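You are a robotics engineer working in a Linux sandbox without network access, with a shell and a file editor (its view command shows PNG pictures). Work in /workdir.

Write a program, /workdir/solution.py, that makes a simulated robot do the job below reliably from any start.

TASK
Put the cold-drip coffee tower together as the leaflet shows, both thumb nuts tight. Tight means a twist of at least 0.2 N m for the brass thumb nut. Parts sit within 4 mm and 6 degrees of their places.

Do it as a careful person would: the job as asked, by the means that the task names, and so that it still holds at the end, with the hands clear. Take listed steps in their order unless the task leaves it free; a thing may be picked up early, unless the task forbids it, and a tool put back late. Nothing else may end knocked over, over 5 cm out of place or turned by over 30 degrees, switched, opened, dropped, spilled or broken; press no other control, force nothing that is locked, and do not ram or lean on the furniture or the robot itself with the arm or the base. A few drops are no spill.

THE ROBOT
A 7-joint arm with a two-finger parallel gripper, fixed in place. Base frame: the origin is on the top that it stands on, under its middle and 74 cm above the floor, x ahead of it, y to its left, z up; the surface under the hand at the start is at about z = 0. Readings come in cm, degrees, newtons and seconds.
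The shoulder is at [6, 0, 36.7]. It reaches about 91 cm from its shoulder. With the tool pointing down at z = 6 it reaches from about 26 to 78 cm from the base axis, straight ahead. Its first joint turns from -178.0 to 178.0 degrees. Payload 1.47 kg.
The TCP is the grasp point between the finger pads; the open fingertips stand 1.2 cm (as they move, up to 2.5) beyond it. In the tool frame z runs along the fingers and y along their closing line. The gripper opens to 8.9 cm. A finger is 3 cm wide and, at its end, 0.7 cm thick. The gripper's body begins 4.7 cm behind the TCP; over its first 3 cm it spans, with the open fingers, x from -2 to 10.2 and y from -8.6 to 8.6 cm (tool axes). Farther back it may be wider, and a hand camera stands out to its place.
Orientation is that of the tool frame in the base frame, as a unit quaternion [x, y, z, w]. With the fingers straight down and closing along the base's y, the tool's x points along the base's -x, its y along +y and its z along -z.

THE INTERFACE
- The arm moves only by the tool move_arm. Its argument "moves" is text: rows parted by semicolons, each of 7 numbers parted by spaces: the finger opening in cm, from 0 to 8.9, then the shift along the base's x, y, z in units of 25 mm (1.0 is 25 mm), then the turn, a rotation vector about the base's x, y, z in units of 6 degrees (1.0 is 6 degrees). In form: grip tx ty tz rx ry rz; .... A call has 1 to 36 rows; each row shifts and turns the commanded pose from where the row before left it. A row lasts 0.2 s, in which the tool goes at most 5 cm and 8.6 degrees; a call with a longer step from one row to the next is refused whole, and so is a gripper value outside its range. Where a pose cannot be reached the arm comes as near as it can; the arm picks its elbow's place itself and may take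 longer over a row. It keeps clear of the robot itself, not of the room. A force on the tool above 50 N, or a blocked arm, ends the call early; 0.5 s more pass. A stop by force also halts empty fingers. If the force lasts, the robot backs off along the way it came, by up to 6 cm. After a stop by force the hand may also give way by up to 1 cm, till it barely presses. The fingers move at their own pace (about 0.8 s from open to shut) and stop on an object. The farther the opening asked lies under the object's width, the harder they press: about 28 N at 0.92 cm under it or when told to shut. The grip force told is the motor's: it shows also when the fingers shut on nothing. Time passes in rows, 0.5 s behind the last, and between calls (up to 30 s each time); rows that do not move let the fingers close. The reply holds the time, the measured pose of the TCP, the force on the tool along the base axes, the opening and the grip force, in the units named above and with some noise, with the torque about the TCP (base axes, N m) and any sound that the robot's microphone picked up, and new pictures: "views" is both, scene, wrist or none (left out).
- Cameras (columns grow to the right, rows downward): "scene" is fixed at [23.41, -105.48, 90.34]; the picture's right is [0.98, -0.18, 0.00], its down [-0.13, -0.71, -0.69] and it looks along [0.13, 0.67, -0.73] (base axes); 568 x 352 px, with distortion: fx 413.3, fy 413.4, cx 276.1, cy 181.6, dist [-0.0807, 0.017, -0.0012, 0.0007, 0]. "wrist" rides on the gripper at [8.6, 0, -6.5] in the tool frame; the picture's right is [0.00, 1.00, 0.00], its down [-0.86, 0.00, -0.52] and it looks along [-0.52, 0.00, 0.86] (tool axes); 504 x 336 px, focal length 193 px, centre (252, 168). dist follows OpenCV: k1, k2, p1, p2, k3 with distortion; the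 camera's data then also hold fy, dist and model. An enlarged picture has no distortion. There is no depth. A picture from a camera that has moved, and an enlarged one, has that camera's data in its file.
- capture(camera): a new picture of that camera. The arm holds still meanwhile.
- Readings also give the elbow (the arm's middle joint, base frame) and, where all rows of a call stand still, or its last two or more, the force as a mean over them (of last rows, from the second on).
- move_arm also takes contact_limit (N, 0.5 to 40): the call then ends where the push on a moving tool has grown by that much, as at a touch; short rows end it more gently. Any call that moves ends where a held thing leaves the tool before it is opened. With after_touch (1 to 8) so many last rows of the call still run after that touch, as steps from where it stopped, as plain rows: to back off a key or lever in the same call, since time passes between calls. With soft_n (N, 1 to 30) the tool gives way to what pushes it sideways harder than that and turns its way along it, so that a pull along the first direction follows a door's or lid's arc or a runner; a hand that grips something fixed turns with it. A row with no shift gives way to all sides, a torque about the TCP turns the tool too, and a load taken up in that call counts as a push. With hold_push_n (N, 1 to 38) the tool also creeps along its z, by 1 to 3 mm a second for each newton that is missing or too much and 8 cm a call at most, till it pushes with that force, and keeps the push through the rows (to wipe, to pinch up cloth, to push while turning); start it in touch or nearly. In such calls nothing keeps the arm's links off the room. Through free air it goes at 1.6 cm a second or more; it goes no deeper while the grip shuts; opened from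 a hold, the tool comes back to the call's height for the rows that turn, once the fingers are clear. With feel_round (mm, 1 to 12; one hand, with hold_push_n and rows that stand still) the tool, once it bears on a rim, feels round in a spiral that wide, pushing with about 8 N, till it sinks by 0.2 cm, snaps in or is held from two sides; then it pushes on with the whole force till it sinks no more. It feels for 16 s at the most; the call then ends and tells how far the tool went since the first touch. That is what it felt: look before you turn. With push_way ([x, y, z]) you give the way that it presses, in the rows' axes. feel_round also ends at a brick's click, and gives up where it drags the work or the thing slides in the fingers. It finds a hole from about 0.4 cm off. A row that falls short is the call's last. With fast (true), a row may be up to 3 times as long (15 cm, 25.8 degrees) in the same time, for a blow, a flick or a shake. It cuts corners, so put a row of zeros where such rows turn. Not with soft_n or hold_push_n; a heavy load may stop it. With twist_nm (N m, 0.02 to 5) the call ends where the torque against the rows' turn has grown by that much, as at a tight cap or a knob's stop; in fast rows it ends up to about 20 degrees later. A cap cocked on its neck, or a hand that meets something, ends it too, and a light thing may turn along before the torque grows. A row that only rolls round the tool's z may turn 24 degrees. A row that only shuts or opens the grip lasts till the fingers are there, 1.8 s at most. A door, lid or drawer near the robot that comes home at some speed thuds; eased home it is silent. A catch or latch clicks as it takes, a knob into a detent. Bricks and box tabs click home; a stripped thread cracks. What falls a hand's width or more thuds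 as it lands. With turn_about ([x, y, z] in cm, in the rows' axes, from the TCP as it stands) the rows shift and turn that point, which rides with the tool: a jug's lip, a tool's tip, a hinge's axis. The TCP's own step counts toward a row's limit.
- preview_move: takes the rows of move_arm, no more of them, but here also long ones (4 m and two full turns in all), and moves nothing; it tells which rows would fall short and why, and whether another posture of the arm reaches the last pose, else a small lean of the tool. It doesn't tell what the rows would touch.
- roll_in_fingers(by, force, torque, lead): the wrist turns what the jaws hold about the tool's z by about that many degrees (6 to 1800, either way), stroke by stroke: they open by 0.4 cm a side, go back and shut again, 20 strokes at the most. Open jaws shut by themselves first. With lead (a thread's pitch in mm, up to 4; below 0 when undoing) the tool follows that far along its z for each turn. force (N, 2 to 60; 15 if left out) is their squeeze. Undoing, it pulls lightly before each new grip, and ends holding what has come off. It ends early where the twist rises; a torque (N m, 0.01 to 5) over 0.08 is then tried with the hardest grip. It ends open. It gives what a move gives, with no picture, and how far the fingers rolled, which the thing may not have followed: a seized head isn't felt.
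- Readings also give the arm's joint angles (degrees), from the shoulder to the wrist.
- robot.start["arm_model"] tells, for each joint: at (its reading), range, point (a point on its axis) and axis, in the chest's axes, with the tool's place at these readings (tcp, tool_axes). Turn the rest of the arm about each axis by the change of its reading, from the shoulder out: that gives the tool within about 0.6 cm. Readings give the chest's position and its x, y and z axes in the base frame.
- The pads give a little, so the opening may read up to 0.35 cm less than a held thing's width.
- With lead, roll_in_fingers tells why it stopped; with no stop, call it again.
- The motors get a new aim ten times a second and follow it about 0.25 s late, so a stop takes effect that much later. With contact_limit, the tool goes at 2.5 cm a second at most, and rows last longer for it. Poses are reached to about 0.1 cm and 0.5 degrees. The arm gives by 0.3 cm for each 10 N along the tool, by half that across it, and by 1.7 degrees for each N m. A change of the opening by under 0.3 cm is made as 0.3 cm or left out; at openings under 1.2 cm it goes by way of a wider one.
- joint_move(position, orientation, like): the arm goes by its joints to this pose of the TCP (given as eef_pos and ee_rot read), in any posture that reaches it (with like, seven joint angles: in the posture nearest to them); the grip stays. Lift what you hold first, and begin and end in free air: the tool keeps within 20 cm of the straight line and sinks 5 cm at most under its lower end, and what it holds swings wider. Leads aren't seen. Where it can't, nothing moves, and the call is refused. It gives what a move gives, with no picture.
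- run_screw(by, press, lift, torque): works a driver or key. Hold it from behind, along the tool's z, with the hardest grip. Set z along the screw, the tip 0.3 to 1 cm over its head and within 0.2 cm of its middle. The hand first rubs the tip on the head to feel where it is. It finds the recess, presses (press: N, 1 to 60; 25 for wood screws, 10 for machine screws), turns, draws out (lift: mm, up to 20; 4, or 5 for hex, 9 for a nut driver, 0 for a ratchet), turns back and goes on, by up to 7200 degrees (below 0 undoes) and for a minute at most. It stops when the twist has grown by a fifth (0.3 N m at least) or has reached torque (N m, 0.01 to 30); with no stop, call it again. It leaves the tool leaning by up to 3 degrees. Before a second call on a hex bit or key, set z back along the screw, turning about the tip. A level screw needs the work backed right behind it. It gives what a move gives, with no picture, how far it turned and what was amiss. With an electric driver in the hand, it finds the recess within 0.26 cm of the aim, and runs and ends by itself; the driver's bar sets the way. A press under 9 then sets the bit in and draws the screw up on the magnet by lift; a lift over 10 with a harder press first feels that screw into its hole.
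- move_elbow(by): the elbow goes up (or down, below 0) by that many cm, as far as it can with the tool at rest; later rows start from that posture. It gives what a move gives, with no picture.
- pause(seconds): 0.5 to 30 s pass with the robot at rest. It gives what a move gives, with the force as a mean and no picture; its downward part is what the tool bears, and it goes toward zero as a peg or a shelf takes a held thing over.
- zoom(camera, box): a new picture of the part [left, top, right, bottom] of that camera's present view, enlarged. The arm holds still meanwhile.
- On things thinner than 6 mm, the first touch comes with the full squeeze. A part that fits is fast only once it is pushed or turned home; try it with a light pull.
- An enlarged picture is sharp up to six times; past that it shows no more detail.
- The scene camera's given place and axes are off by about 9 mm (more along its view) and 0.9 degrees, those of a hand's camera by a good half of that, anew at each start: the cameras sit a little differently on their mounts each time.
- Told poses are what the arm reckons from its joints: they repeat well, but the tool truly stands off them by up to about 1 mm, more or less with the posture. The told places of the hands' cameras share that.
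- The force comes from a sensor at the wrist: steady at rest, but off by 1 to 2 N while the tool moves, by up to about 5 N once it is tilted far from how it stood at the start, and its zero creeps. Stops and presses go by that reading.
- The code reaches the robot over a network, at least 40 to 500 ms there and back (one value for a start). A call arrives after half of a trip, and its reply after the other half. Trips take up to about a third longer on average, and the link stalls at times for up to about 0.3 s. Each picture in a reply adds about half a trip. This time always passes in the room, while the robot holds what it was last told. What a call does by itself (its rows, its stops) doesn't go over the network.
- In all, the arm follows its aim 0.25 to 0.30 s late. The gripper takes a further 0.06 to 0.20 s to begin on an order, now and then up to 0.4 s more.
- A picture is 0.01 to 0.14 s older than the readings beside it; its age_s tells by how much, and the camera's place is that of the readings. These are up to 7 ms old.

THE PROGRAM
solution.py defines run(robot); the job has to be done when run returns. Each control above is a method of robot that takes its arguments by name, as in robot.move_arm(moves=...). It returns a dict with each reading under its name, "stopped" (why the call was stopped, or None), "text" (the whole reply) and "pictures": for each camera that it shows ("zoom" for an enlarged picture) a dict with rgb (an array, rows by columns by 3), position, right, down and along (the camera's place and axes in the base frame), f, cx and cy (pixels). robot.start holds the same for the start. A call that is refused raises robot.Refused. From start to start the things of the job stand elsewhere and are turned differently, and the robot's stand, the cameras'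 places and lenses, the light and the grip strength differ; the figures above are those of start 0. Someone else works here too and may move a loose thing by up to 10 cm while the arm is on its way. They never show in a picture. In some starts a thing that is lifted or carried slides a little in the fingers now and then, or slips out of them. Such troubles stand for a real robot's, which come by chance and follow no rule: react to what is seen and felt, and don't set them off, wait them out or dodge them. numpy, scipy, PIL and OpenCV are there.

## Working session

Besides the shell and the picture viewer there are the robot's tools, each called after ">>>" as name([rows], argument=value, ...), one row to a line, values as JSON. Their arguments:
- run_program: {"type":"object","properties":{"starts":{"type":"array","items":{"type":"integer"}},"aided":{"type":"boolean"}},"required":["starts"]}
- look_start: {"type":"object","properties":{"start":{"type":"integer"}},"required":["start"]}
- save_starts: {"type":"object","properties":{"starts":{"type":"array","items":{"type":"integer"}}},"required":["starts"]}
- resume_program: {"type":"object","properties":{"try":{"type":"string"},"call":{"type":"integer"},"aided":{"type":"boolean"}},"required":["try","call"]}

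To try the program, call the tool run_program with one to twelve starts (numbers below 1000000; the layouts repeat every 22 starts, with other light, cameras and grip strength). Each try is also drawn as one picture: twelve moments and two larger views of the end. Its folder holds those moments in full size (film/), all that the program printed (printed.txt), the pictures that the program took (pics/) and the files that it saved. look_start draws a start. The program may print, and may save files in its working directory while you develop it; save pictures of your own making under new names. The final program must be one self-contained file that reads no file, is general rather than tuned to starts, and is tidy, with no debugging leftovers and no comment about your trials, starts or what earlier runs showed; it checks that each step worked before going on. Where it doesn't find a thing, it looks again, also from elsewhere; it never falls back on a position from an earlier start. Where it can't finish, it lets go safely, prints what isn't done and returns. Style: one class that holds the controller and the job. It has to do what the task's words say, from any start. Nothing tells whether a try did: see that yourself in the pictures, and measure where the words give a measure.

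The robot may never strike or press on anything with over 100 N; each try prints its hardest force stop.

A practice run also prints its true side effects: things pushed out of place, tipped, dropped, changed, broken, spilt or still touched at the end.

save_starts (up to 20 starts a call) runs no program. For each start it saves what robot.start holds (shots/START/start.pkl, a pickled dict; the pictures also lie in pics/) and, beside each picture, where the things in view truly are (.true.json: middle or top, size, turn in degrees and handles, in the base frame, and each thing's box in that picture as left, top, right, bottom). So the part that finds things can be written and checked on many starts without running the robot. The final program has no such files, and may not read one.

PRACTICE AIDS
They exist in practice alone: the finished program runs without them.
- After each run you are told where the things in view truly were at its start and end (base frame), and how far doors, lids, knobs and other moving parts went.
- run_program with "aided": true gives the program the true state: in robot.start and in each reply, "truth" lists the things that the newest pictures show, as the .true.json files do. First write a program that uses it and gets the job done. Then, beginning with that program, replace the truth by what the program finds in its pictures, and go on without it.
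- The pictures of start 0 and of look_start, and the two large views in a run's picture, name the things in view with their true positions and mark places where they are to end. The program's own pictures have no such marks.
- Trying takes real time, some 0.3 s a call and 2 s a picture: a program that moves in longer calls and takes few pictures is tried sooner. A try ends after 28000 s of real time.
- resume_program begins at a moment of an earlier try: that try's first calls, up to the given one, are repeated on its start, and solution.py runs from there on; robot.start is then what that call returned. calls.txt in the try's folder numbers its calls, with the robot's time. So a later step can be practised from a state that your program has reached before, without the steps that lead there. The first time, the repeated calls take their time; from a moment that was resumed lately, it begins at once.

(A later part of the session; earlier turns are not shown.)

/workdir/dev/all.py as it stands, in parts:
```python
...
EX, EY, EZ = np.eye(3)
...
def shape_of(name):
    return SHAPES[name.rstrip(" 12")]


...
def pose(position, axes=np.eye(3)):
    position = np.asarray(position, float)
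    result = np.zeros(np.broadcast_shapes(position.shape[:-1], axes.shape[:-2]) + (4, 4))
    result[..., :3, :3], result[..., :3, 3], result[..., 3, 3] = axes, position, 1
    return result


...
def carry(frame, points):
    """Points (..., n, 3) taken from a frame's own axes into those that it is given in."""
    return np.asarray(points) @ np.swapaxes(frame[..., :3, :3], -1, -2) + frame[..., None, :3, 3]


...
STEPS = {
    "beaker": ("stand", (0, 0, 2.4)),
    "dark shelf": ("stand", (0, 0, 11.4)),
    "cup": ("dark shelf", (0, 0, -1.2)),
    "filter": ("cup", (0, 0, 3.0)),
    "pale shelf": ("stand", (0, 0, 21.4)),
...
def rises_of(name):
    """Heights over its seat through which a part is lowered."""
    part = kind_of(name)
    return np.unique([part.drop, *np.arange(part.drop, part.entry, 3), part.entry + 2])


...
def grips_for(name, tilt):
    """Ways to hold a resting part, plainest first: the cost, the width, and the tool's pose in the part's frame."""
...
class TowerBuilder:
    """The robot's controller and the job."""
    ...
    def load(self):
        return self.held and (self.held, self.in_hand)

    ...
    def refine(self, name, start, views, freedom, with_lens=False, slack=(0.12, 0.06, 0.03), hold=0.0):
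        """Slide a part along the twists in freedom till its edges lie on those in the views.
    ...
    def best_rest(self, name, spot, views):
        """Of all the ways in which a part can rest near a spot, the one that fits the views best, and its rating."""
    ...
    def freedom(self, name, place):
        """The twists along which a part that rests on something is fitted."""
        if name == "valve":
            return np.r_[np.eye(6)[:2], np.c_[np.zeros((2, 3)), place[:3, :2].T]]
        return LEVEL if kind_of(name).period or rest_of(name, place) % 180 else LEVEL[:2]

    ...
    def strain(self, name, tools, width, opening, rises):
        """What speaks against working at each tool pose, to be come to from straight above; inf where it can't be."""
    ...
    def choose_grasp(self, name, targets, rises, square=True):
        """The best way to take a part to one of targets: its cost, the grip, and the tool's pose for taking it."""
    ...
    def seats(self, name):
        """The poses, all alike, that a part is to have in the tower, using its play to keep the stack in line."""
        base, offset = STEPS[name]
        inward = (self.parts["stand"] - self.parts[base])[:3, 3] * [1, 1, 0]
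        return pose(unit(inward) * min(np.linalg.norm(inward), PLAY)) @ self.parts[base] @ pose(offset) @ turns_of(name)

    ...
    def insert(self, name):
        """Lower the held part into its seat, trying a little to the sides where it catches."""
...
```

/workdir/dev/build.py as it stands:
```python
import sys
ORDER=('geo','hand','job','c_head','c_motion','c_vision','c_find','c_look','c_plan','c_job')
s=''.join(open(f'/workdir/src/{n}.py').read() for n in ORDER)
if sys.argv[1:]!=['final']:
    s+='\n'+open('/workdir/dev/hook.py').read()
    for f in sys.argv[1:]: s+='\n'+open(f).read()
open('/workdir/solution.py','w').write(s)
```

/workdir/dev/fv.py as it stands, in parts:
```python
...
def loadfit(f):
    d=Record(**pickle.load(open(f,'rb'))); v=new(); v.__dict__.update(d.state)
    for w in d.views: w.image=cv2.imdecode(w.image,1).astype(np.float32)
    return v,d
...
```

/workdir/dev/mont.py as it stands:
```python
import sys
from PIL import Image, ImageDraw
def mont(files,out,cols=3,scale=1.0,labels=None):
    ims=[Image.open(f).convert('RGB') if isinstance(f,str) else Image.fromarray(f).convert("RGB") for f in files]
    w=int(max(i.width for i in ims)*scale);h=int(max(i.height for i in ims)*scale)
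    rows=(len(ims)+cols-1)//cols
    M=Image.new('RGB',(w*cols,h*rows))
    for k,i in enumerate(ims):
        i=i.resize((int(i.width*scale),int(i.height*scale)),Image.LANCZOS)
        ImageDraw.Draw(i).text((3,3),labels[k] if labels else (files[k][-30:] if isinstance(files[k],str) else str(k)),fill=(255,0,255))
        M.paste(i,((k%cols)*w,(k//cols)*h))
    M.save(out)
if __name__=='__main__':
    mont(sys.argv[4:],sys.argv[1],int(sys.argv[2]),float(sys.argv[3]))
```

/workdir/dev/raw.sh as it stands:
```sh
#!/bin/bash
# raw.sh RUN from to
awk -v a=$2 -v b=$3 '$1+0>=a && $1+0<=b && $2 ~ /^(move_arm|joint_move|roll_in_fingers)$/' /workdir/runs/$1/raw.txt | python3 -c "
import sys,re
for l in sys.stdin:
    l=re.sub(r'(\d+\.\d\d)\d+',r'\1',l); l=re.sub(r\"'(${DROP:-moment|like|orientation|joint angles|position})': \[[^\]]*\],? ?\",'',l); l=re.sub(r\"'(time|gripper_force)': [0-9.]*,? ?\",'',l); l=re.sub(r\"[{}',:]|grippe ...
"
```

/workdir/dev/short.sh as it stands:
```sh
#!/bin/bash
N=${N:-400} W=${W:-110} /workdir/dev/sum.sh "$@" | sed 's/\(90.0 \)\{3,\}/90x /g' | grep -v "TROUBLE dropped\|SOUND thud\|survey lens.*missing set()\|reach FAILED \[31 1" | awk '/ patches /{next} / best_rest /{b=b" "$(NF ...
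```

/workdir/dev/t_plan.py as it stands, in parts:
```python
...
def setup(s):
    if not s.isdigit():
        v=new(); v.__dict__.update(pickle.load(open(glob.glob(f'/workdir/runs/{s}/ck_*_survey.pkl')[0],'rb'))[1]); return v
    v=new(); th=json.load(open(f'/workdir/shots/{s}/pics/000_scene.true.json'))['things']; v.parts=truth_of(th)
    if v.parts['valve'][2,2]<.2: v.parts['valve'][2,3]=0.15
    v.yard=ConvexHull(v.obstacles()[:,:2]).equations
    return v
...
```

```bash
cd /workdir; cat dev/fv.py | head -30; ls runs/046_start64/fit | awk -F_ '$1+0>=350 && $1+0<=412' | tr '\n' ' '; cat dev/sum.sh; head -3 runs/046_start64/log.txt
```

```text
import sys; sys.path.insert(0,'/workdir/dev')
from vt import *
def loadfit(f):
    d=Record(**pickle.load(open(f,'rb'))); v=new(); v.__dict__.update(d.state)
    for w in d.views: w.image=cv2.imdecode(w.image,1).astype(np.float32)
    return v,d
if __name__=='__main__':
    run=sys.argv[1]; ims=[]; lab=[]
    for n in sys.argv[4:]:
        for f in sorted(glob.glob(f'/workdir/runs/{run}/fit/{int(n):04d}_*')):
            v,d=loadfit(f); ims.append(draw(v,d.views[-1],[(d.name,d.place)],1.5)); lab.append(f'{n} {d.name} {d.share:.2f}')
    mont(ims,'/workdir/v/a.png',int(sys.argv[2]),float(sys.argv[3])/1.5,lab)
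0359_cup.pkl 0364_cup.pkl 0367_cup.pkl 0372_darkshelf.pkl 0374_cup.pkl 0380_cup.pkl 0381_cup.pkl 0386_cup.pkl 0393_filter.pkl 0398_filter.pkl 0401_filter.pkl 0410_cup.pkl 0412_filter.pkl #!/bin/bash
# sum.sh RUN [from-pattern]: the log without routine lines
for d in /workdir/runs/$1*; do echo "## $(basename $d)"; sed -n "/${2:-.}/,\$p" $d/log.txt | grep -v "^    \|Traceback\|^$\|take beaker True\|stopped: row [0-9]: touch" | sed -e 's/ -\?0\.00/ 0/g; s/^\[\([0-9]*\) [0-9]*s\]/\1/; s/move_arm stopped in //; s/===== /=/' | awk '{ if ($2 ~ /^=/ || $2=="roll") { printf "%s%s", ($2=="roll" ? $3 ($5=="True"?"T":"") : $1 $2 ($3=="t"?"":$3)), " "; nl=1 } else { if (nl) printf "\n"; nl=0; if ($2==last && ++rep>2) next; if ($2!=last) rep=0; last=$2; print substr($0,1,'${W:-130}') } }' | head -${N:-45}; done
[46 347s] survey lens [0.03 -0.36 0.98 0.42 0.06 0.53] missing set() clutter 1038
[46 440s] ===== beaker t 76.8
[61 475s]   stopped: move_arm stopped in row 7: the held thing left the tool [22.05, -34.38, 11.27]
```

View /workdir/v/a.png

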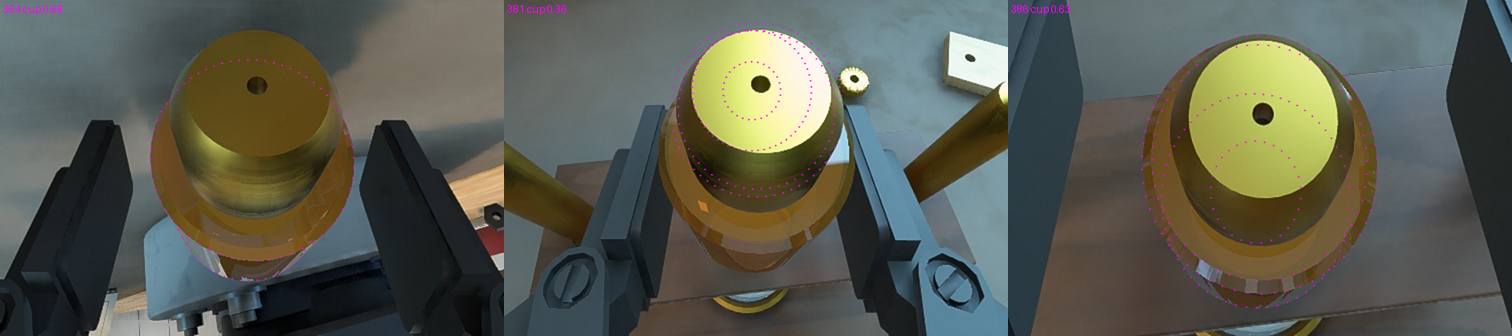

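```bash
cd /workdir; cat > dev/t_flip.py <<'E'
import sys; sys.path.insert(0,'/workdir/dev')
from fv import *
import time
run=sys.argv[1]
for n in sys.argv[2:]:
    for f in sorted(glob.glob(f'/workdir/runs/{run}/fit/{int(n):04d}_*')):
        v,d=loadfit(f); t=time.time()
        mid=carry(d.place,[shape_of(d.name).height/2*EZ])[0]*[1,1,0]
        v.fallen={d.name}
        p,r=v.best_rest(d.name,mid,d.views)
        _,s=v.refine(d.name,p,d.views,v.freedom(d.name,p),hold=2)
        print(n,d.name,'was %.2f'%d.share,d.place[:3,2].round(2),d.place[:3,3].round(1),'best %.2f %.2f'%(r,s),p[:3,2].round(2),p[:3,3].round(1),'%.0fs'%(time.time()-t))
E
python3 dev/t_flip.py 046_start64 294 327 359 364; H=60 dev/short.sh 046_start81 darkshelf | cut -c1-140 | head -40; cat dev/planall.sh; cat dev/t_plan.py | head -50
```

```text
294 cup was 0.36 [ 0.16 -0.99  0.  ] [  6.6 -13.8   2.5] best 0.68 0.60 [-0.16  0.99  0.  ] [  8.3 -24.1   2.5] 1s
327 cup was 0.46 [ 0.16 -0.99  0.  ] [  6.7 -14.2   2.5] best 0.73 0.62 [-0.15  0.99  0.  ] [  8.2 -24.1   2.5] 1s
359 cup was 0.67 [ 0.16 -0.99  0.  ] [  6.7 -14.1   2.5] best 0.68 0.67 [ 0.16 -0.99  0.  ] [  6.7 -14.1   2.5] 1s
364 cup was 0.68 [ 0.16 -0.99  0.  ] [  6.7 -14.1   2.5] best 0.80 0.72 [-0.16  0.99  0.  ] [  8.3 -24.    2.5] 2s
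## 046_start81
#!/bin/bash
cd /workdir; export OMP_NUM_THREADS=1; L=($(ls -d runs/03[347]* | xargs -n1 basename))
python3 dev/t_plan.py ${L[@]:0:12} > /tmp/$1_0.txt 2>&1 & sleep 3; python3 dev/t_plan.py ${L[@]:12} > /tmp/$1_1.txt 2>&1; wait; cat /tmp/$1_[01].txt | sed 's/ [0-9]* [0-9]* s$//' > /tmp/$1.txt
import sys; sys.path.insert(0,'/workdir/dev')
from vt import *
_f=lambda a,d=0:'['+' '.join(f'{v:.{d}f}' for v in np.ravel(a))+']'
def setup(s):
    if not s.isdigit():
        v=new(); v.__dict__.update(pickle.load(open(glob.glob(f'/workdir/runs/{s}/ck_*_survey.pkl')[0],'rb'))[1]); return v
    v=new(); th=json.load(open(f'/workdir/shots/{s}/pics/000_scene.true.json'))['things']; v.parts=truth_of(th)
    if v.parts['valve'][2,2]<.2: v.parts['valve'][2,3]=0.15
    v.yard=ConvexHull(v.obstacles()[:,:2]).equations
    return v
def show(r): return f'{r.cost:.1f} '+(f'pick {_f(to_polar(r.tool))} w{r.grip.width} grip {_f(r.grip.pose[:3,3],1)}' if np.isfinite(r.cost) else '')
def aside(v,n,d):
    v.held,v.width,v.in_hand=n,d.grip.width,inverse(d.grip.pose); P=v.parts.pop(n); v.parts[n]=v.rank_places(v.free_places(n,P,releases_of(n)[0]),(0,7))[0]; v.held=None
if __name__=='__main__':
  for s in sys.argv[1:]:
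    v=setup(s); out=[]; t0=time.time()
    loose=dict(v.parts); barred=[]
    for n in STEPS:
        if n in loose and (c:=v.plan_detour(n).cost)>15: barred.append((n,c))
        v.parts[n]=v.seats(n)[0]
    v.parts=loose; t1=time.time()
    for n,c in barred:
        d=v.plan_detour(n); out.append(f'  GATHER {n} later {c:.1f} now '+show(d))
        if d.cost<c-5: aside(v,n,d)
    for n in STEPS:
        if n not in v.parts: out.append('  no '+n); v.parts[n]=v.seats(n)[0]; continue
        for k in range(2):
            r=v.choose_grasp(n,v.seats(n),rises_of(n)); tag=''
            if r.cost>=12 and k==0:
                d=v.plan_detour(n)
                if r.cost>d.cost+6: tag=f'DETOUR({r.cost:.0f})'; r=d
            if r.cost>7 or k or tag: out.append(f'  {n} {tag} '+show(r))
            if not tag: break
            aside(v,n,r)
        v.parts[n]=v.seats(n)[0]
    print('start',s,round(t1-t0),round(time.time()-t1),'s'+''.join('\n'+o for o in out),flush=True)
```

```bash
cd /workdir; H=40 dev/short.sh 046_start81 | cut -c1-140; W=140 dev/raw.sh 046_start81 112 170 | cut -c1-140; rm -f v/a.png; python3 dev/fv.py 046_start81 4 0.75 133 137 140 144 150 154 159 165
```

```text
## 046_start81
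56=beaker 100=darkshelf 
      g[72
144 measure_held q0.96 [-0.22 0 -0.17 0 -2.54 0] w5.61
150 measure_held q0.98 [1.45 -0.03 2.00 0 14.94 0] w5.61
154 measure_held q0.47 [0.68 -0.09 -0.22 0 7.11 0] w5.61
164 align [0.36 0.32 0.66 -1.17 4.48 -0.50]
169   stopped: row 13: the held thing left the tool [53.8, 7.25, 23.76]
169 TROUBLE the dark shelf slipped out of the fingers [54 7 24]
169 insert tries 3
195 review dark shelf True q0.31 [0.35 0.33 4.63 2.01 -4.40 -0.51]
203 inspect dark shelf False q0.42 [0.00 0 0]
267 TROUBLE the dark shelf was not found [6 31 38]
291 review dark shelf True q0.42 [0.22 -0.13 4.37 -0.37 -2.30 -5.06]
298 inspect dark shelf False q0.47 [0.00 0 0]
363 TROUBLE the dark shelf was not found [6 31 38]
387 review dark shelf True q0.28 [0.29 -0.10 4.41 -0.31 -2.27 -5.14]
      gpick
394 inspect dark shelf False q0.39 [0.00 0 0]
458 TROUBLE the dark shelf was not found [6 31 38]
482 review dark shelf False q0.44 [0.00 0 0 0 0 0]
546 TROUBLE the dark shelf was not found [6 31 38]
570 review dark shelf True q0.29 [0.21 -0.16 4.38 -0.35 -2.38 -5.01]
      g[47
578 inspect dark shelf False q0.30 [0.00 0 0]
644 TROUBLE the dark shelf was not found [6 31 38]
668 review dark shelf False q0.26 [0.00 0 0 0 0 0]
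732 TROUBLE the dark shelf was not found [6 31 38]
756 review dark shelf False q0.37 [0.00 0 0 0 0 0]
820 TROUBLE the dark shelf was not found [6 31 38]
820 TROUBLE the dark shelf could not be fitted [6 31 38]
823 END ['beaker'] t 984.9
114   1  4.40 0.00 0.00 0.00 0.00 0.00 0.00 pos [77.56 2.17 2.98] force [0.5 0.2 0.7] width 5.61
117   8   4.40 0.00 0.00 0.40 0.00 0.00 0.00 pos [77.55 2.17 9.82] force [0.2 0.3 -0.4] width 5.61
118 joint_move  pos [77.51 2.21 16.77] force [0.4 0.7 -0.1] width 5.61
119 joint_move  pos [68.74 3.57 16.88] force [0.2 0.3 -0.5] width 5.61
120 joint_move  pos [68.68 3.57 34.2] force [-0.6 0.9 -0.2] width 5.61
121 joint_move  pos [48.08 5.12 34.19] force [-0.3 0.4 -0.2] width 5.61
122 joint_move  pos [48.07 5.09 30.24] force [-0.1 0.4 -0.5] width 5.61
128 joint_move  pos [48.08 5.08 34.2] force [-0.4 0.3 -0.9] width 5.61
129 joint_move  pos [52.44 6.74 34.19] force [-0.2 0.3 -0.9] width 5.61
130 joint_move  pos [52.46 6.73 29.27] force [0.0 0.6 -1.3] width 5.61
131   2   4.40 0.00 0.00 -0.28 -0.00 0.00 0.00 pos [52.47 6.68 27.85] force [-0.3 0.6 -0.4] width 5.61
134   28   4.40 0.00 0.00 -0.05 0.00 0.00 0.00 limit 3.5 pos [52.49 6.73 24.37] force [-0.4 0.4 0.8] width 5.61 stopped "stopped in row 25 t
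135   1  4.40 0.00 0.00 0.24 0.00 0.00 0.00 pos [52.46 6.71 24.97] force [-0.2 0.4 -0.8] width 5.61
140   33   4.40 0.00 0.00 -0.05 0.00 0.00 0.00 limit 7 pos [52.42 6.69 20.02] force [-0.2 0.5 -0.5] width 5.61
141   32   4.40 0.00 0.00 -0.05 0.00 0.00 0.00 limit 7 pos [52.38 6.7 17.32] force [-1.1 0.0 -0.2] width 5.61 stopped "stopped in row 21 the
142   1  4.40 0.00 0.00 0.24 0.00 0.00 0.00 pos [52.4 6.69 17.86] force [-2.6 -0.6 -0.6] width 5.61
147   1  4.40 0.04 -0.00 0.00 0.17 -0.43 -0.01 pos [52.35 6.66 17.92] force [-5.0 -1.3 0.4] width 5.61
151   3   4.40 0.16 0.05 0.06 -0.29 0.77 0.00 pos [53.36 7.02 18.27] force [-11.8 -2.4 -1.1] width 5.61
155   2   4.40 0.03 -0.01 -0.08 -0.20 0.50 0.03 pos [53.59 7.1 18.06] force [-13.5 1.4 1.4] width 5.61
159   3   4.40 -0.04 -0.02 -0.06 0.23 -0.63 0.00 pos [53.69 7.13 17.79] force [-15.0 1.4 2.0] width 5.61
162   2   4.40 -0.10 -0.07 -0.01 0.11 -0.39 0.04 pos [53.75 7.11 17.81] force [-15.1 2.5 2.7] width 5.61
165   22   4.40 0.00 0.00 -0.05 0.00 0.00 0.00 limit 7 pos [53.37 7.05 17.0] force [-13.3 -3.3 1.4] width 5.61 stopped "stopped in row 9 the
166   1  4.40 0.00 0.00 0.24 0.00 0.00 0.00 pos [53.43 7.08 17.6] force [-12.3 -2.7 -0.3] width 5.61
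169   22   4.40 0.00 0.00 0.19 0.00 0.00 0.00 pos [53.8 7.25 23.76] force [-0.2 0.4 0.5] width 4.39 stopped stopped in row 13 the held thing
170   4   4.40 0.00 0.00 0.70 0.00 0.00 0.00 pos [53.75 7.21 30.69] force [-0.2 0.4 0.4] width 4.39
```

View /workdir/v/a.png

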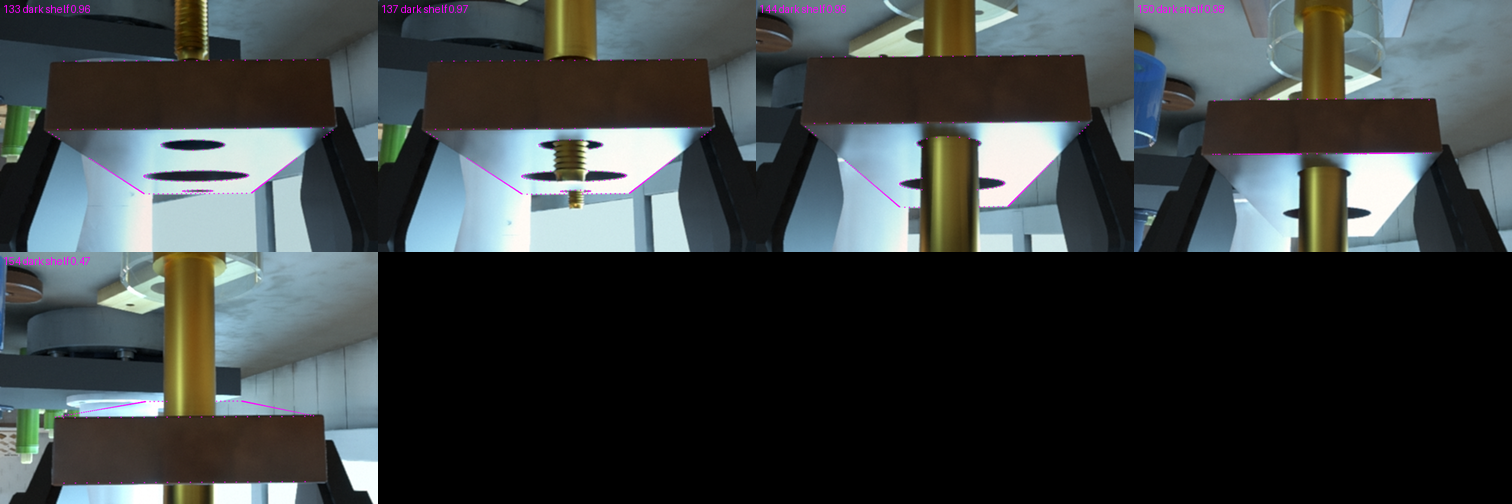

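```bash
cd /workdir; sed -n 1,400p src/geo.py | grep -n "POSTS\|SHELF\|def shape_of\|def shelf" ; sed -n '/^POSTS/,/^def outline/p' src/geo.py | head -90; grep -v "^    " runs/046_start81/log.txt | sed -n 3,16p | cut -c1-200
```

```text
36:def shelf(end_hole):
37:    return shape([(0, 0, 1.4, 8.7, 2.8)], [(0, 1.39, SHELF_HOLE)] + [(x, 1.39, end_hole) for x in POSTS],
48:POSTS, SHELF_HOLE = (-6.8, 6.8), 1.85
52:                   + [(x, *step, 0) for x in POSTS for step in POST_STEPS],
54:                   + [(x, z, r) for x in POSTS for z, r in ((11.38, 0.95), (21.38, 0.61), (24.17, 0.3))],
55:                   [(x, *step) for x in POSTS for step in POST_STEPS]),
78:def shape_of(name):
POSTS, SHELF_HOLE = (-6.8, 6.8), 1.85
POST_STEPS = ((2.3, 11.4, 0.95), (11.4, 21.4, 0.63), (21.4, 24.2, 0.39))
SHAPES = {
    "stand": shape([(0, 0, 0.4, 9.8, 6.1), (0, 0.4, 2.3, 9.5, 5.8)]
                   + [(x, *step, 0) for x in POSTS for step in POST_STEPS],
                   [(0, 2.77, 3.47), (0, 2.71, 3.19)]
                   + [(x, z, r) for x in POSTS for z, r in ((11.38, 0.95), (21.38, 0.61), (24.17, 0.3))],
                   [(x, *step) for x in POSTS for step in POST_STEPS]),
    "beaker": shape([], [(0, 6.66, 2.9), (0, 0.24, 2.9)], [(0, 0.3, 6.6, 2.9)], glass=[(0, 0, 6.8, 2.9, 0)],
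                    over=[(0, 6.66, 2.68), (0, 0.6, 2.66)],
                    under=([(0, -0.04, 2.6)] + [(0, z, 2.92) for z in (2.54, 2.7, 4.74, 4.9)], [])),
    "dark shelf": shelf(0.72),
    "cup": vessel(2.5, 7.28),
    "filter": shape([(0, 0, 0.26, 2.05, 0), (0, 0.26, 4.6, 0.25, 0), (0, 4.6, 6.0, 0.7, 0)],
                    [(0, 0.26, 2.04), (0, 5.85, 0.69), (0, 4.64, 0.7)], [(0, 0.3, 4.6, 0.25), (0, 4.7, 5.8, 0.7)],
                    under=([(0, 0, 2.04)], [])),
    "pale shelf": shelf(0.46),
    "nut": shape([(0, 0, 0.45, 0.9, 0), (0, 0.45, 1.6, 1.35, 0)], [(0, 1.6, 0.43), (0, 1.48, 1.32), (0, 0.53, 1.34)],
                 under=([(0, 0, 0.89), (0, 0, 0.43)], [(0, 0.5, 1.5, 1.35), (0, 0, 0.45, 0.9)])),
    "tank": vessel(2.9, 9.06),
    "lid": shape([(0, 0, 0.7, 2.55, 0), (0, 0.7, 1.9, 2.9, 0)],
                 [(0, 1.78, 2.9), (0, 0.68, 2.9), (0, 1.88, 0.54), (0, 1.72, 0.4)], [(0, 0.7, 1.8, 2.9)],
                 under=([(0, 0.03, 2.53), (0, 0, 0.4)], [])),
    "valve": shape([(0, 0.8, 7.1, 0.23, 0), (0, 7.1, 8.7, 1.1, 0), (0, 0, 0.8, 0.06, 0)],
                   [(0, 0.02, 0.06), (0, 7.14, 1.08), (0, 8.64, 1.08)],
                   [(0, 0, 0.8, 0.06, 0.23), (0, 0.8, 7.1, 0.23), (0, 7.1, 8.7, 1.09)]),
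    "holder": shape([(0, 0, 4.0, 2.6, 2.6)], [(0, 3.97, 0.38)], frames=[(3.96, 2.6, 2.6), (0, 2.6, 2.6)]),
}


def shape_of(name):
    return SHAPES[name.rstrip(" 12")]


# ---- geometry

def rotation(vectors):
    """The rotation matrices for rotation vectors (..., 3)."""
    flat = Rotation.from_rotvec(np.radians(vectors).reshape(-1, 3)).as_matrix()
    return flat.reshape(np.shape(vectors) + (3,))


def turn(axis, degrees):
    """The pose that turns about an axis through the origin; degrees may be an array."""
    return pose(np.zeros(3), rotation(np.multiply.outer(degrees, axis)))


def pose(position, axes=np.eye(3)):
    position = np.asarray(position, float)
    result = np.zeros(np.broadcast_shapes(position.shape[:-1], axes.shape[:-2]) + (4, 4))
    result[..., :3, :3], result[..., :3, 3], result[..., 3, 3] = axes, position, 1
    return result


def raised(frame, by):
    return pose(np.multiply.outer(by, EZ)) @ frame


def inverse(frame):
    return np.linalg.inv(frame)


def carry(frame, points):
    """Points (..., n, 3) taken from a frame's own axes into those that it is given in."""
    return np.asarray(points) @ np.swapaxes(frame[..., :3, :3], -1, -2) + frame[..., None, :3, 3]


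def nudge(frame, twist):
    """A pose shifted by twist[:3] and turned about its own origin by the rotation vector twist[3:]."""
    return pose(frame[..., :3, 3] + twist[..., :3], rotation(twist[..., 3:]) @ frame[..., :3, :3])


def twist_between(first, second):
    """The twist by which nudge takes the first pose to the second."""
    shift, spin = (second - first)[..., :3, 3], second[..., :3, :3] @ np.swapaxes(first[..., :3, :3], -1, -2)
    spin = Rotation.from_matrix(spin.reshape(-1, 3, 3)).as_rotvec(degrees=True)
    return np.concatenate([shift, spin.reshape(shift.shape)], axis=-1)


def unit(vectors):
    return vectors / (np.linalg.norm(vectors, axis=-1, keepdims=True) + 1e-12)


def circle(count):
    angle = np.linspace(0, 2 * np.pi, count, endpoint=False)
    return np.c_[np.cos(angle), np.sin(angle), 0 * angle]


def grid(*spans):
    """All sums of multiples of the vectors in spans, each given as (vector, reach, step)."""
[73 475s] take beaker True F26.4
[100 558s] ===== dark shelf t 171.9
[100 562s] choose_grasp dark shelf cost 9.3 4s pick [72 2 3 38 -14 -110] w5.6 grip [6.8 0.0 2.9]
[144 631s] measure_held q0.96 [-0.22 0.00 -0.17 0.00 -2.54 -0.00] w5.61
[150 638s] measure_held q0.98 [1.45 -0.03 2.00 0.00 14.94 0.00] w5.61
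[154 644s] measure_held q0.47 [0.68 -0.09 -0.22 0.00 7.11 0.00] w5.61
[158 650s] measure_held q0.73 [-1.81 -0.04 -1.06 -0.01 -12.35 -0.00] w5.61
[161 655s] measure_held q0.97 [0.40 0.00 0.21 0.00 1.42 -0.00] w5.61
[164 658s] align [0.36 0.32 0.66 -1.17 4.48 -0.50]
[169 669s]   stopped: move_arm stopped in row 13: the held thing left the tool [53.8, 7.25, 23.76]
[169 669s] TROUBLE the dark shelf slipped out of the fingers [54 7 24]
[169 669s] insert tries 3
[195 692s] review dark shelf True q0.31 [0.35 0.33 4.63 2.01 -4.40 -0.51]
[203 701s] inspect dark shelf False q0.42 [0.00 0.00 0.00]
```

```bash
cd /workdir; cp -r src src_bak10; grep -h "choose_grasp .*shelf cost" runs/04[3-6]*/log.txt | grep -v "cost inf" | awk '{print $4, $(NF-2)}' | sed 's/\[//' | sort | uniq -c | sort -k2,2 -k3n | awk '{printf "%s:%s×%s  ", $2,$3,$1}'; echo; grep -n "choose_grasp" -A8 dev/hook.py | head -30; grep -h "insert tries\|=====" runs/04[3-6]*/log.txt | awk '/=====/{n=$4$5} /insert tries/{print n, $NF}' | sed 's/t / /' | sort | uniq -c | awk '{printf "%s:%s×%s  ", $2,$3,$1}'
```

```text
dark:2.5×2  dark:2.6×2  dark:4.3×5  dark:6.8×5  
50:_wrap('choose_grasp',lambda s,o,r,n,*a,**k:f'{n} cost {r.cost:.1f} {_time.time()-o.t:.0f}s '+(f'pick {_f(to_polar(r.tool),0)} w{r.grip.width} grip {_f(r.grip.pose[:3,3],1)}' if np.isfinite(r.cost) else '') if r.cost>7 else '')
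51-def _ins(s,o,r,n,*a):
52-    t=twist_between(o.parts[n],s.parts[n]); e=_terr(s,n,s.parts[n])
53-    if (a and s.robot.last[1]<.7) or e or s.robot.last[1]<.65 or np.abs(t[:3]).max()>.25: return f'{n} {bool(r)} q{s.robot.last[1]:.2f} {_f(t[[0,1,5]])}{e}'
54-_wrap('inspect',_ins)
55-_wrap('relocate',lambda s,o,r,n,*a:f'{n} {_f(s.parts[n][:3,3],1)} tilt {tilt_of(s.parts[n]):.0f}{_terr(s,n,s.parts[n])}')
56-def _terr(s,n,T):
57-    c=carry(T,[[0,0,{'valve':4.35,'lid':1.0}.get(n,shape_of(n).height/2)]])[0]; ts=[t for t in s.robot.truth or [] if _NAMES.get(t['name'])==n.rstrip(' 12')]
58-    if not ts: return ''
cup:3×1  darkshelf:14×2  darkshelf:2×1  darkshelf:3×1  darkshelf:5×1  nut1:2×1  nut1:5×2  nut2:2×4  nut2:5×2  paleshelf:2×1  valve:2×1  
```

```bash
cd /workdir; cat > dev/t_shelfgrips.py <<'E'
import sys; sys.path.insert(0,'/workdir/dev')
from t_plan import *
import vt
mod=sys.modules[TowerBuilder.__module__] if TowerBuilder.__module__ in sys.modules else None
for s in sys.argv[1:]:
    v=setup(s); out=[]
    for n in STEPS:
        if 'shelf' in n:
            best={}
            for g in grips_for(n,0):
                if g.skew: continue
                off=round(abs((g.pose@pose(1.0*EZ))[0,3])/2.2)
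                off=g.along if hasattr(g,'along') else off
                if g.cost>=best.get(off,99): continue
                c=g.cost+v.strain(n,v.seats(n)@g.pose,g.width,g.width+1.2,rises_of(n)).min()
                best[off]=min(best.get(off,99),c)
            r=v.choose_grasp(n,v.seats(n),rises_of(n))
            out.append(n[:4]+' '+' '.join(f'{k}:{c:.0f}' for k,c in sorted(best.items()))+' -> %.0f'%r.cost+(' x%.1f'%r.grip.pose[0,3] if np.isfinite(r.cost) else ''))
        v.parts[n]=v.seats(n)[0]
        if n=='pale shelf': break
    print(s[4:],' | '.join(out),flush=True)
E
export OMP_NUM_THREADS=1; L=($(ls -d runs/03[347]* | xargs -n1 basename)); python3 dev/t_shelfgrips.py ${L[@]:0:12} > /tmp/a0.txt 2>&1 & sleep 3; python3 dev/t_shelfgrips.py ${L[@]:12} > /tmp/a1.txt 2>&1; wait; cat /tmp/a0.txt /tmp/a1.txt
```

```text
start20 dark 0:99 1:5 2:4 3:15 -> 8 x4.3 | pale 0:0 1:0 2:1 3:3 -> 2 x-1.5
start21 dark 0:99 1:5 2:5 3:7 -> 5 x2.6 | pale 0:0 1:0 2:1 3:3 -> 1 x0.0
start25 dark 0:99 1:5 2:5 3:7 -> 11 x6.8 | pale 0:0 1:0 2:1 3:3 -> 3 x2.8
start29 dark 0:99 1:5 2:5 3:8 -> 8 x6.8 | pale 0:0 1:0 2:1 3:3 -> 1 x0.0
start49 dark 0:99 1:5 2:5 3:8 -> 12 x4.3 | pale 0:0 1:0 2:1 3:3 -> 6 x4.8
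start23 dark 0:99 1:5 2:5 3:7 -> 5 x4.3 | pale 0:0 1:0 2:1 3:3 -> 2 x1.4
start24 dark 0:99 1:5 2:5 3:8 -> 5 x2.6 | pale 0:0 1:0 2:1 3:3 -> 1 x2.6
start28 dark 0:99 1:5 2:5 3:7 -> 5 x2.6 | pale 0:0 1:0 2:1 3:3 -> 2 x-1.5
start42 dark 0:99 1:5 2:4 3:15 -> 8 x4.3 | pale 0:0 1:0 2:1 3:3 -> 2 x-1.5
start43 dark 0:99 1:5 2:5 3:7 -> 7 x2.6 | pale 0:0 1:0 2:1 3:3 -> 1 x0.0
start44 dark 0:99 1:5 2:4 3:13 -> 13 x2.6 | pale 0:0 1:0 2:1 3:3 -> 6 x-4.5
start26 dark 0:99 1:5 2:5 3:7 -> 5 x2.6 | pale 0:0 1:0 2:2 3:3 -> 3 x0.2
start30 dark 0:99 1:5 2:5 3:7 -> 5 x2.5 | pale 0:0 1:0 2:1 3:3 -> 3 x-1.5
start31 dark 0:99 1:5 2:5 3:8 -> 5 x2.6 | pale 0:0 1:0 2:1 3:3 -> 1 x0.0
start32 dark 0:99 1:5 2:5 3:8 -> 5 x4.3 | pale 0:0 1:0 2:1 3:3 -> 2 x-1.5
start33 dark 0:99 1:5 2:5 3:7 -> 5 x4.3 | pale 0:0 1:0 2:1 3:3 -> 2 x-1.4
start34 dark 0:99 1:5 2:5 3:7 -> 5 x2.5 | pale 0:1 1:1 2:2 3:3 -> 1 x0.0
start35 dark 0:99 1:5 2:5 3:7 -> 5 x2.6 | pale 0:0 1:0 2:1 3:3 -> 5 x-0.1
start36 dark 0:99 1:5 2:5 3:8 -> 5 x2.6 | pale 0:0 1:0 2:1 3:3 -> 4 x-1.4
start37 dark 0:99 1:5 2:5 3:8 -> 9 x6.8 | pale 0:0 1:0 2:1 3:3 -> 3 x0.2
start38 dark 0:99 1:5 2:5 3:8 -> 5 x2.5 | pale 0:0 1:0 2:1 3:3 -> 1 x2.6
start39 dark 0:99 1:5 2:5 3:7 -> 5 x2.6 | pale 0:0 1:0 2:1 3:3 -> 2 x1.5
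start40 dark 0:99 1:5 2:5 3:7 -> 5 x2.6 | pale 0:0 1:0 2:1 3:3 -> 6 x-1.5
```

```bash
cd /workdir; for f in runs/0{3[3-9],4}*/log.txt; do awk -v f=$(basename $(dirname $f)) '/=====/{n=$4" "$5; g="-"; m=""} /choose_grasp dark shelf cost/{g=$(NF-2)} /measure_held/{m=m" "$(NF-2)} /insert tries/{if (n ~ /shelf/) print f, n, "grip", g, "tries", $NF, "rock", substr(m,1,60)}' $f; done | cut -c1-150
```

```text
033_start29 dark shelf grip [6.8 tries 2 rock 
033_start49 dark shelf grip [4.3 tries 2 rock 
034_start42 dark shelf grip [4.3 tries 2 rock 
037_start26 dark shelf grip - tries 2 rock 
037_start32 dark shelf grip - tries 2 rock 
037_start37 dark shelf grip [-7.0 tries 2 rock  -2.54
037_start39 dark shelf grip - tries 3 rock 
037_start40 dark shelf grip - tries 2 rock 
042_start12 dark shelf grip - tries 2 rock 
042_start18 pale shelf grip - tries 2 rock 
045_start52 dark shelf grip - tries 14 rock  5.88
045_start55 dark shelf grip - tries 5 rock 
045_start55 pale shelf grip - tries 2 rock 
045_start59 dark shelf grip [6.8 tries 14 rock  2.71 12.48
046_start69 dark shelf grip [6.8 tries 2 rock 
046_start81 dark shelf grip [6.8 tries 3 rock  -2.54 14.94 7.11 -12.35 1.42
```

```bash
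cd /workdir; grep -v "^    " runs/045_start52/log.txt | sed -n '/===== dark/,/===== cup/p' | cut -c1-130 | head -30; grep -v "^    " runs/045_start55/log.txt | sed -n '/===== dark/,/===== cup/p' | cut -c1-130 | head -20
```

```text
[88 422s] ===== dark shelf t 155.8
[105 461s]   stopped: joint_move the held thing left the tool [67.9, 22.04, 19.45]
[105 461s] TROUBLE the dark shelf slipped out of the fingers [68 22 19]
[117 479s] relocate dark shelf [69.7 20.6 0.0] tilt 0
[148 524s] measure_held q0.98 [0.07 0.00 0.57 -0.00 5.88 -0.00] w5.62
[232 628s] align [-0.12 -0.05 -0.04 -0.09 0.34 -0.00]
[251 647s] align [-0.07 -0.09 -0.05 -0.13 0.52 -0.04]
[270 665s] align [-0.00 -0.13 -0.01 -0.54 0.34 -0.18]
[327 726s] align [0.00 0.08 0.10 0.73 -0.36 0.21]
[346 748s] align [-0.03 0.13 0.02 0.06 0.02 0.15]
[349 755s] TROUBLE the dark shelf does not go into its seat [42 26 29]
[349 755s] insert tries 14
[360 772s] put_aside dark shelf at [56 16 0]
[402 834s] ===== cup t 496.1
[98 450s] ===== dark shelf t 160.8
[161 539s] insert tries 5
[163 541s] ===== cup t 249.0
```

```bash
cd /workdir; W=150 DROP='moment|like|orientation|joint angles|position|gripper_width' dev/raw.sh 045_start52 149 260 | grep "limit" | sed 's/stopped.*/S/' | cut -c1-120; W=150 DROP='moment|like|orientation|joint angles|position|gripper_width' dev/raw.sh 045_start55 120 162 | grep "limit" | sed 's/stopped.*/S/' | cut -c1-120;  W=150 DROP='moment|like|orientation|joint angles|position|gripper_width' dev/raw.sh 045_start52 375 402 | grep "limit" | sed 's/stopped.*/S/' | cut -c1-120; rm -f v/a.png; ls runs/045_start52/fit | awk -F_ '$1+0>=136 && $1+0<=175' | tr '\n' ' '; ls runs/045_start52/fit | awk -F_ '$1+0>=385 && $1+0<=402' | tr '\n' ' '
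```

```text
152   28   4.40 0.00 0.00 -0.06 0.00 0.00 0.00 limit 3.5 pos [41.68 26.44 23.29] force [-0.7 -0.3 -0.8] width 5.62
153   28   4.40 0.00 0.00 -0.06 0.00 0.00 0.00 limit 3.5 pos [41.63 26.41 19.05] force [0.9 0.7 -1.2] width 5.62
154   28   4.40 0.00 0.00 -0.06 0.00 0.00 0.00 limit 3.5 pos [41.66 26.41 17.47] force [1.3 1.0 -1.5] width 5.62 S
164   22   4.40 0.00 0.00 -0.05 0.00 0.00 0.00 limit 7 pos [41.71 26.43 17.85] force [-0.4 -1.0 -0.9] width 5.62 S
174   24   4.40 0.00 0.00 -0.05 0.00 0.00 0.00 limit 7 pos [41.78 26.41 17.9] force [-1.0 0.1 -1.0] width 5.62 S
181   25   4.40 0.00 0.00 -0.05 0.00 0.00 0.00 limit 7 pos [41.78 26.49 18.15] force [-1.1 -0.1 -0.9] width 5.62 S
191   26   4.40 0.00 0.00 -0.05 0.00 0.00 0.00 limit 7 pos [41.64 26.43 17.86] force [2.7 -2.7 -1.3] width 5.62 S
201   25   4.40 0.00 0.00 -0.05 0.00 0.00 0.00 limit 7 pos [41.61 26.4 17.54] force [4.4 1.0 -3.0] width 5.62 S
214   22   4.40 0.00 0.00 -0.05 0.00 0.00 0.00 limit 7 pos [41.67 26.37 17.34] force [0.0 2.7 -1.4] width 5.62 S
233   21   4.40 0.00 0.00 -0.05 0.00 0.00 0.00 limit 7 pos [41.76 26.37 17.83] force [-1.5 0.4 -0.5] width 5.62 S
252   24   4.40 0.00 0.00 -0.05 0.00 0.00 0.00 limit 7 pos [41.77 26.51 18.16] force [-1.2 -0.9 -0.2] width 5.62 S
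133   28   4.40 0.00 0.00 -0.05 0.00 0.00 0.00 limit 3.5 pos [48.07 17.31 24.14] force [-0.4 0.3 0.2] width 5.6 S
137   33   4.40 0.00 0.00 -0.05 0.00 0.00 0.00 limit 7 pos [48.05 17.33 24.12] force [-0.6 0.0 0.8] width 5.6 S
141   33   4.40 0.00 0.00 -0.05 0.00 0.00 0.00 limit 7 pos [48.07 17.34 24.08] force [-0.8 -0.1 0.3] width 5.6 S
148   33   4.40 0.00 0.00 -0.05 0.00 0.00 0.00 limit 7 pos [47.97 17.34 23.99] force [-0.9 0.0 -0.9] width 5.6 S
158   32   4.40 0.00 0.00 -0.05 0.00 0.00 0.00 limit 7 pos [47.92 17.35 19.74] force [-0.9 -0.6 -0.3] width 5.6
159   32   4.40 0.00 0.00 -0.05 0.00 0.00 0.00 limit 7 pos [47.93 17.36 14.95] force [-0.7 0.2 -0.8] width 5.6
396   28   4.40 0.00 0.00 -0.05 0.00 0.00 0.00 limit 3.5 pos [41.65 26.1 23.0] force [0.0 0.1 -0.5] width 5.62
397   28   4.40 0.00 0.00 -0.05 0.00 0.00 0.00 limit 3.5 pos [41.66 26.13 18.75] force [0.1 0.3 -0.6] width 5.62
398   28   4.40 0.00 0.00 -0.05 0.00 0.00 0.00 limit 3.5 pos [41.64 26.09 14.54] force [0.0 0.1 -0.2] width 5.62
0139_stand.pkl 0141_darkshelf.pkl 0147_darkshelf.pkl 0148_darkshelf.pkl 0151_darkshelf.pkl 0157_darkshelf.pkl 0160_darkshelf.pkl 0163_darkshelf.pkl 0167_darkshelf.pkl 0170_darkshelf.pkl 0173_darkshelf.pkl 0386_darkshelf.pkl 0389_darkshelf.pkl 0392_darkshelf.pkl 0395_darkshelf.pkl 0402_darkshelf.pkl 
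```

```bash
cd /workdir; cat > dev/t_shares.py <<'E'
import glob,pickle,sys,collections,re,os
import numpy as np
sys.path.insert(0,'/workdir/dev')
st=collections.defaultdict(list)
for run in sorted(glob.glob('/workdir/runs/04[56]_*')):
    for f in sorted(glob.glob(run+'/fit/*.pkl')):
        d=pickle.load(open(f,'rb')) if False else None
from vt import *
for run in sorted(glob.glob('/workdir/runs/04[56]_*')):
    for f in sorted(glob.glob(run+'/fit/*.pkl')):
        d=pickle.load(open(f,'rb')); s=d['state']; n=d['name']
        if s.get('held')==n: k='held'
        elif n not in ('stand',) and np.linalg.norm((d['place']-s['parts']['stand'])[:2,3])<7.5 and d['place'][2,3]>2: k='tower'
        else: continue
        st[k,n.rstrip(' 12')].append((round(d['share'],2),os.path.basename(run)[9:]+':'+os.path.basename(f)[:4].lstrip('0')))
for k in sorted(st):
    a=sorted(st[k]); print(k,len(a),'med',a[len(a)//2][0],'low',' '.join(f'{q}@{w}' for q,w in a if not w.startswith(('64:','81:')))[:100])
E
python3 dev/t_shares.py
```

```text
('held', 'beaker') 106 med 0.82 low 0.73@55:90 0.74@55:93 0.74@69:82 0.74@74:82 0.75@55:84 0.75@60:115 0.75@70:115 0.75@74:85 0.76@72:94
('held', 'cup') 99 med 0.86 low 0.63@62:267 0.64@62:266 0.65@62:262 0.65@62:270 0.65@62:273 0.66@55:180 0.66@62:263 0.67@62:277 0.67
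('held', 'dark shelf') 270 med 0.94 low 0.29@59:123 0.32@59:138 0.33@59:126 0.33@59:132 0.33@59:135 0.34@59:129 0.35@52:147 0.36@66:185 0.41
('held', 'filter') 180 med 0.84 low 0.76@63:188 0.77@66:279 0.81@66:268 0.82@63:180 0.82@68:187 0.83@68:196 0.84@68:202 0.84@72:198 0.85
('held', 'lid') 79 med 0.92 low 0.76@61:571 0.78@52:813 0.79@61:566 0.8@74:611 0.83@59:815 0.84@53:597 0.84@59:820 0.85@55:614 0.86@
('held', 'nut') 213 med 0.88 low 0.77@71:281 0.81@71:289 0.83@57:385 0.83@61:281 0.83@69:397 0.83@71:293 0.84@52:531 0.84@54:272 0.84
('held', 'pale shelf') 87 med 0.97 low 0.81@69:240 0.85@70:260 0.87@69:246 0.92@69:249 0.93@59:466 0.93@71:247 0.94@53:253 0.94@71:256 0.94
('held', 'tank') 89 med 0.88 low 0.73@56:506 0.77@56:545 0.81@66:588 0.82@74:574 0.83@61:522 0.84@66:578 0.84@70:533 0.85@72:529 0.85
('held', 'valve') 108 med 0.85 low 0.67@66:69 0.68@58:597 0.7@61:633 0.71@69:617 0.72@69:583 0.72@74:656 0.73@69:604 0.73@69:620 0.74@5
('tower', 'beaker') 24 med 0.89 low 0.84@55:98 0.85@69:87 0.87@53:121 0.88@52:88 0.88@57:102 0.88@71:95 0.88@72:107 0.88@74:90 0.89@59:9
('tower', 'cup') 53 med 0.73 low 0.65@52:465 0.68@55:233 0.68@60:242 0.68@69:179 0.68@74:248 0.69@62:289 0.69@69:200 0.7@61:216 0.7@6
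('tower', 'dark shelf') 86 med 0.75 low 0.73@74:204 0.74@52:426 0.74@55:189 0.75@69:165 0.75@72:147 0.75@72:169 0.78@60:207 0.81@59:385 0.82
('tower', 'filter') 22 med 0.94 low 0.9@68:213 0.91@69:213 0.92@52:479 0.92@66:290 0.92@72:219 0.92@74:267 0.93@51:211 0.93@57:205 0.94@
('tower', 'lid') 43 med 0.92 low 0.83@68:611 0.86@51:569 0.86@56:642 0.86@70:620 0.87@55:654 0.87@69:591 0.89@60:694 0.89@67:609 0.9@
('tower', 'nut') 88 med 0.91 low 0.85@72:418 0.87@61:424 0.87@69:404 0.87@74:476 0.88@52:554 0.88@53:342 0.88@55:478 0.88@57:411 0.88
('tower', 'pale shelf') 44 med 0.97 low 0.95@66:586 0.96@51:505 0.96@52:782 0.96@54:522 0.96@55:584 0.96@59:781 0.96@62:650 0.96@72:258 0.96
('tower', 'tank') 44 med 0.86 low 0.67@52:819 0.67@60:663 0.67@74:617 0.68@66:624 0.68@69:544 0.69@65:565 0.69@71:572 0.7@51:538 0.7@5
('tower', 'valve') 21 med 0.85 low 0.57@66:682 0.65@69:638 0.78@72:604 0.79@62:740 0.8@58:603 0.81@68:625 0.84@52:874 0.84@57:603 0.84@
```

```bash
cd /workdir; grep -v "^    " runs/046_start64/log.txt | tail -n 8 | cut -c1-160; W=170 dev/raw.sh 046_start64 876 900 | cut -c1-150; tail -n 4 runs/046_start64/printed.txt | cut -c1-200; grep -n "_wrap(" dev/hook.py | cut -c1-60
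```

```text
[865 1421s] measure_held q0.82 [-0.34 0.03 -1.12 0.00 8.12 -0.00] w1.32
[868 1425s] measure_held q0.75 [-0.25 0.01 -1.03 -0.00 -0.65 0.00] w1.04
[874 1431s] measure_held q0.78 [0.03 -0.01 -0.47 -0.00 0.25 0.00] w0.99
[874 1431s] align [0.23 -0.37 1.21 -1.00 -0.49 0.16]
[877 1435s] TROUBLE the filter does not go into its seat [40 -35 23]
[877 1435s] TROUBLE the filter could not be fitted [40 -35 23]
[888 1448s] put_aside filter at [33 -65 0]
[890 1450s] END ['beaker', 'dark shelf', 'cup'] t 1136.3
876   1  0.20 0.00 0.00 0.24 0.00 0.00 0.00 pos [40.21 -34.53 23.42] force [-0.8 -0.6 -0.8] width 0.99
877   1  0.20 0.00 0.00 -0.17 0.00 0.00 0.00 pos [40.22 -34.56 22.96] force [-0.9 -0.3 -0.9] width 0.99
880 joint_move  pos [40.23 -34.55 26.97] force [-1.1 -0.2 -1.1] width 0.99
881 joint_move  pos [22.7 -34.13 26.99] force [-0.5 0.0 -0.9] width 0.99
882 joint_move  pos [20.75 -29.98 10.67] force [-0.5 -0.3 -0.8] width 0.99
885   7   0.20 0.00 -0.00 -0.34 -0.00 -0.00 0.00 pos [20.76 -30.0 4.56] force [-0.9 0.1 -0.9] width 0.99
886   7   0.20 0.00 -0.00 -0.07 0.00 0.00 -0.00 limit 4 pos [20.81 -30.12 3.19] force [-0.6 0.0 -1.0] width 0.99
887   1  2.60 0.00 0.00 0.00 0.00 0.00 0.00 pos [20.81 -30.12 3.19] force [-0.6 -0.2 -0.6] width 2.56
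888   4   2.60 0.00 0.00 0.70 0.00 0.00 0.00 pos [20.8 -30.03 10.2] force [-0.6 -0.3 -0.7] width 2.56
889 joint_move  pos [52.65 -53.45 38.03] force [0.5 -0.2 -2.2] width 2.56
Trying again: the filter does not go into its seat.
Trying again: the filter does not go into its seat.
Giving up: the filter could not be fitted.
Not done: filter, pale shelf, nut 1, nut 2, tank, lid, valve.
25:def _wrap(name,after):
49:_wrap('survey',lambda s,o,r:(_ck(s,'survey'),f'lens {_f(t
50:_wrap('choose_grasp',lambda s,o,r,n,*a,**k:f'{n} cost {r.
54:_wrap('inspect',_ins)
55:_wrap('relocate',lambda s,o,r,n,*a:f'{n} {_f(s.parts[n][:
64:_wrap('measure_held',_mh)
65:_wrap('find_tower',lambda s,o,r:_f(twist_between(o.parts[
66:_wrap('take',lambda s,o,r,n,*a:f'{n} {r} F{s.reading["gri
67:_wrap('put_aside',lambda s,o,r:f'{o.held} at {_f(to_polar
68:_wrap('review',lambda s,o,r,n:f'{n} {r} q{s.robot.last[1]
69:_wrap('align',lambda s,o,r,g:f'{_f(twist_between(g,r))}' 
70:_wrap('reach',lambda s,o,r,t,*a:'' if r else (_pk.dump((_
71:_wrap('can_follow',lambda s,o,r,*a:'' if r else 'NO')
105:_wrap('find',lambda s,o,r,n,views,maps:_dump(s,'find',n,
106:_wrap('patches',lambda s,o,r,n,views,near:(_dump(s,'patc
107:_wrap('best_rest',lambda s,o,r,n,spot,views:(_dump(s,'re
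```

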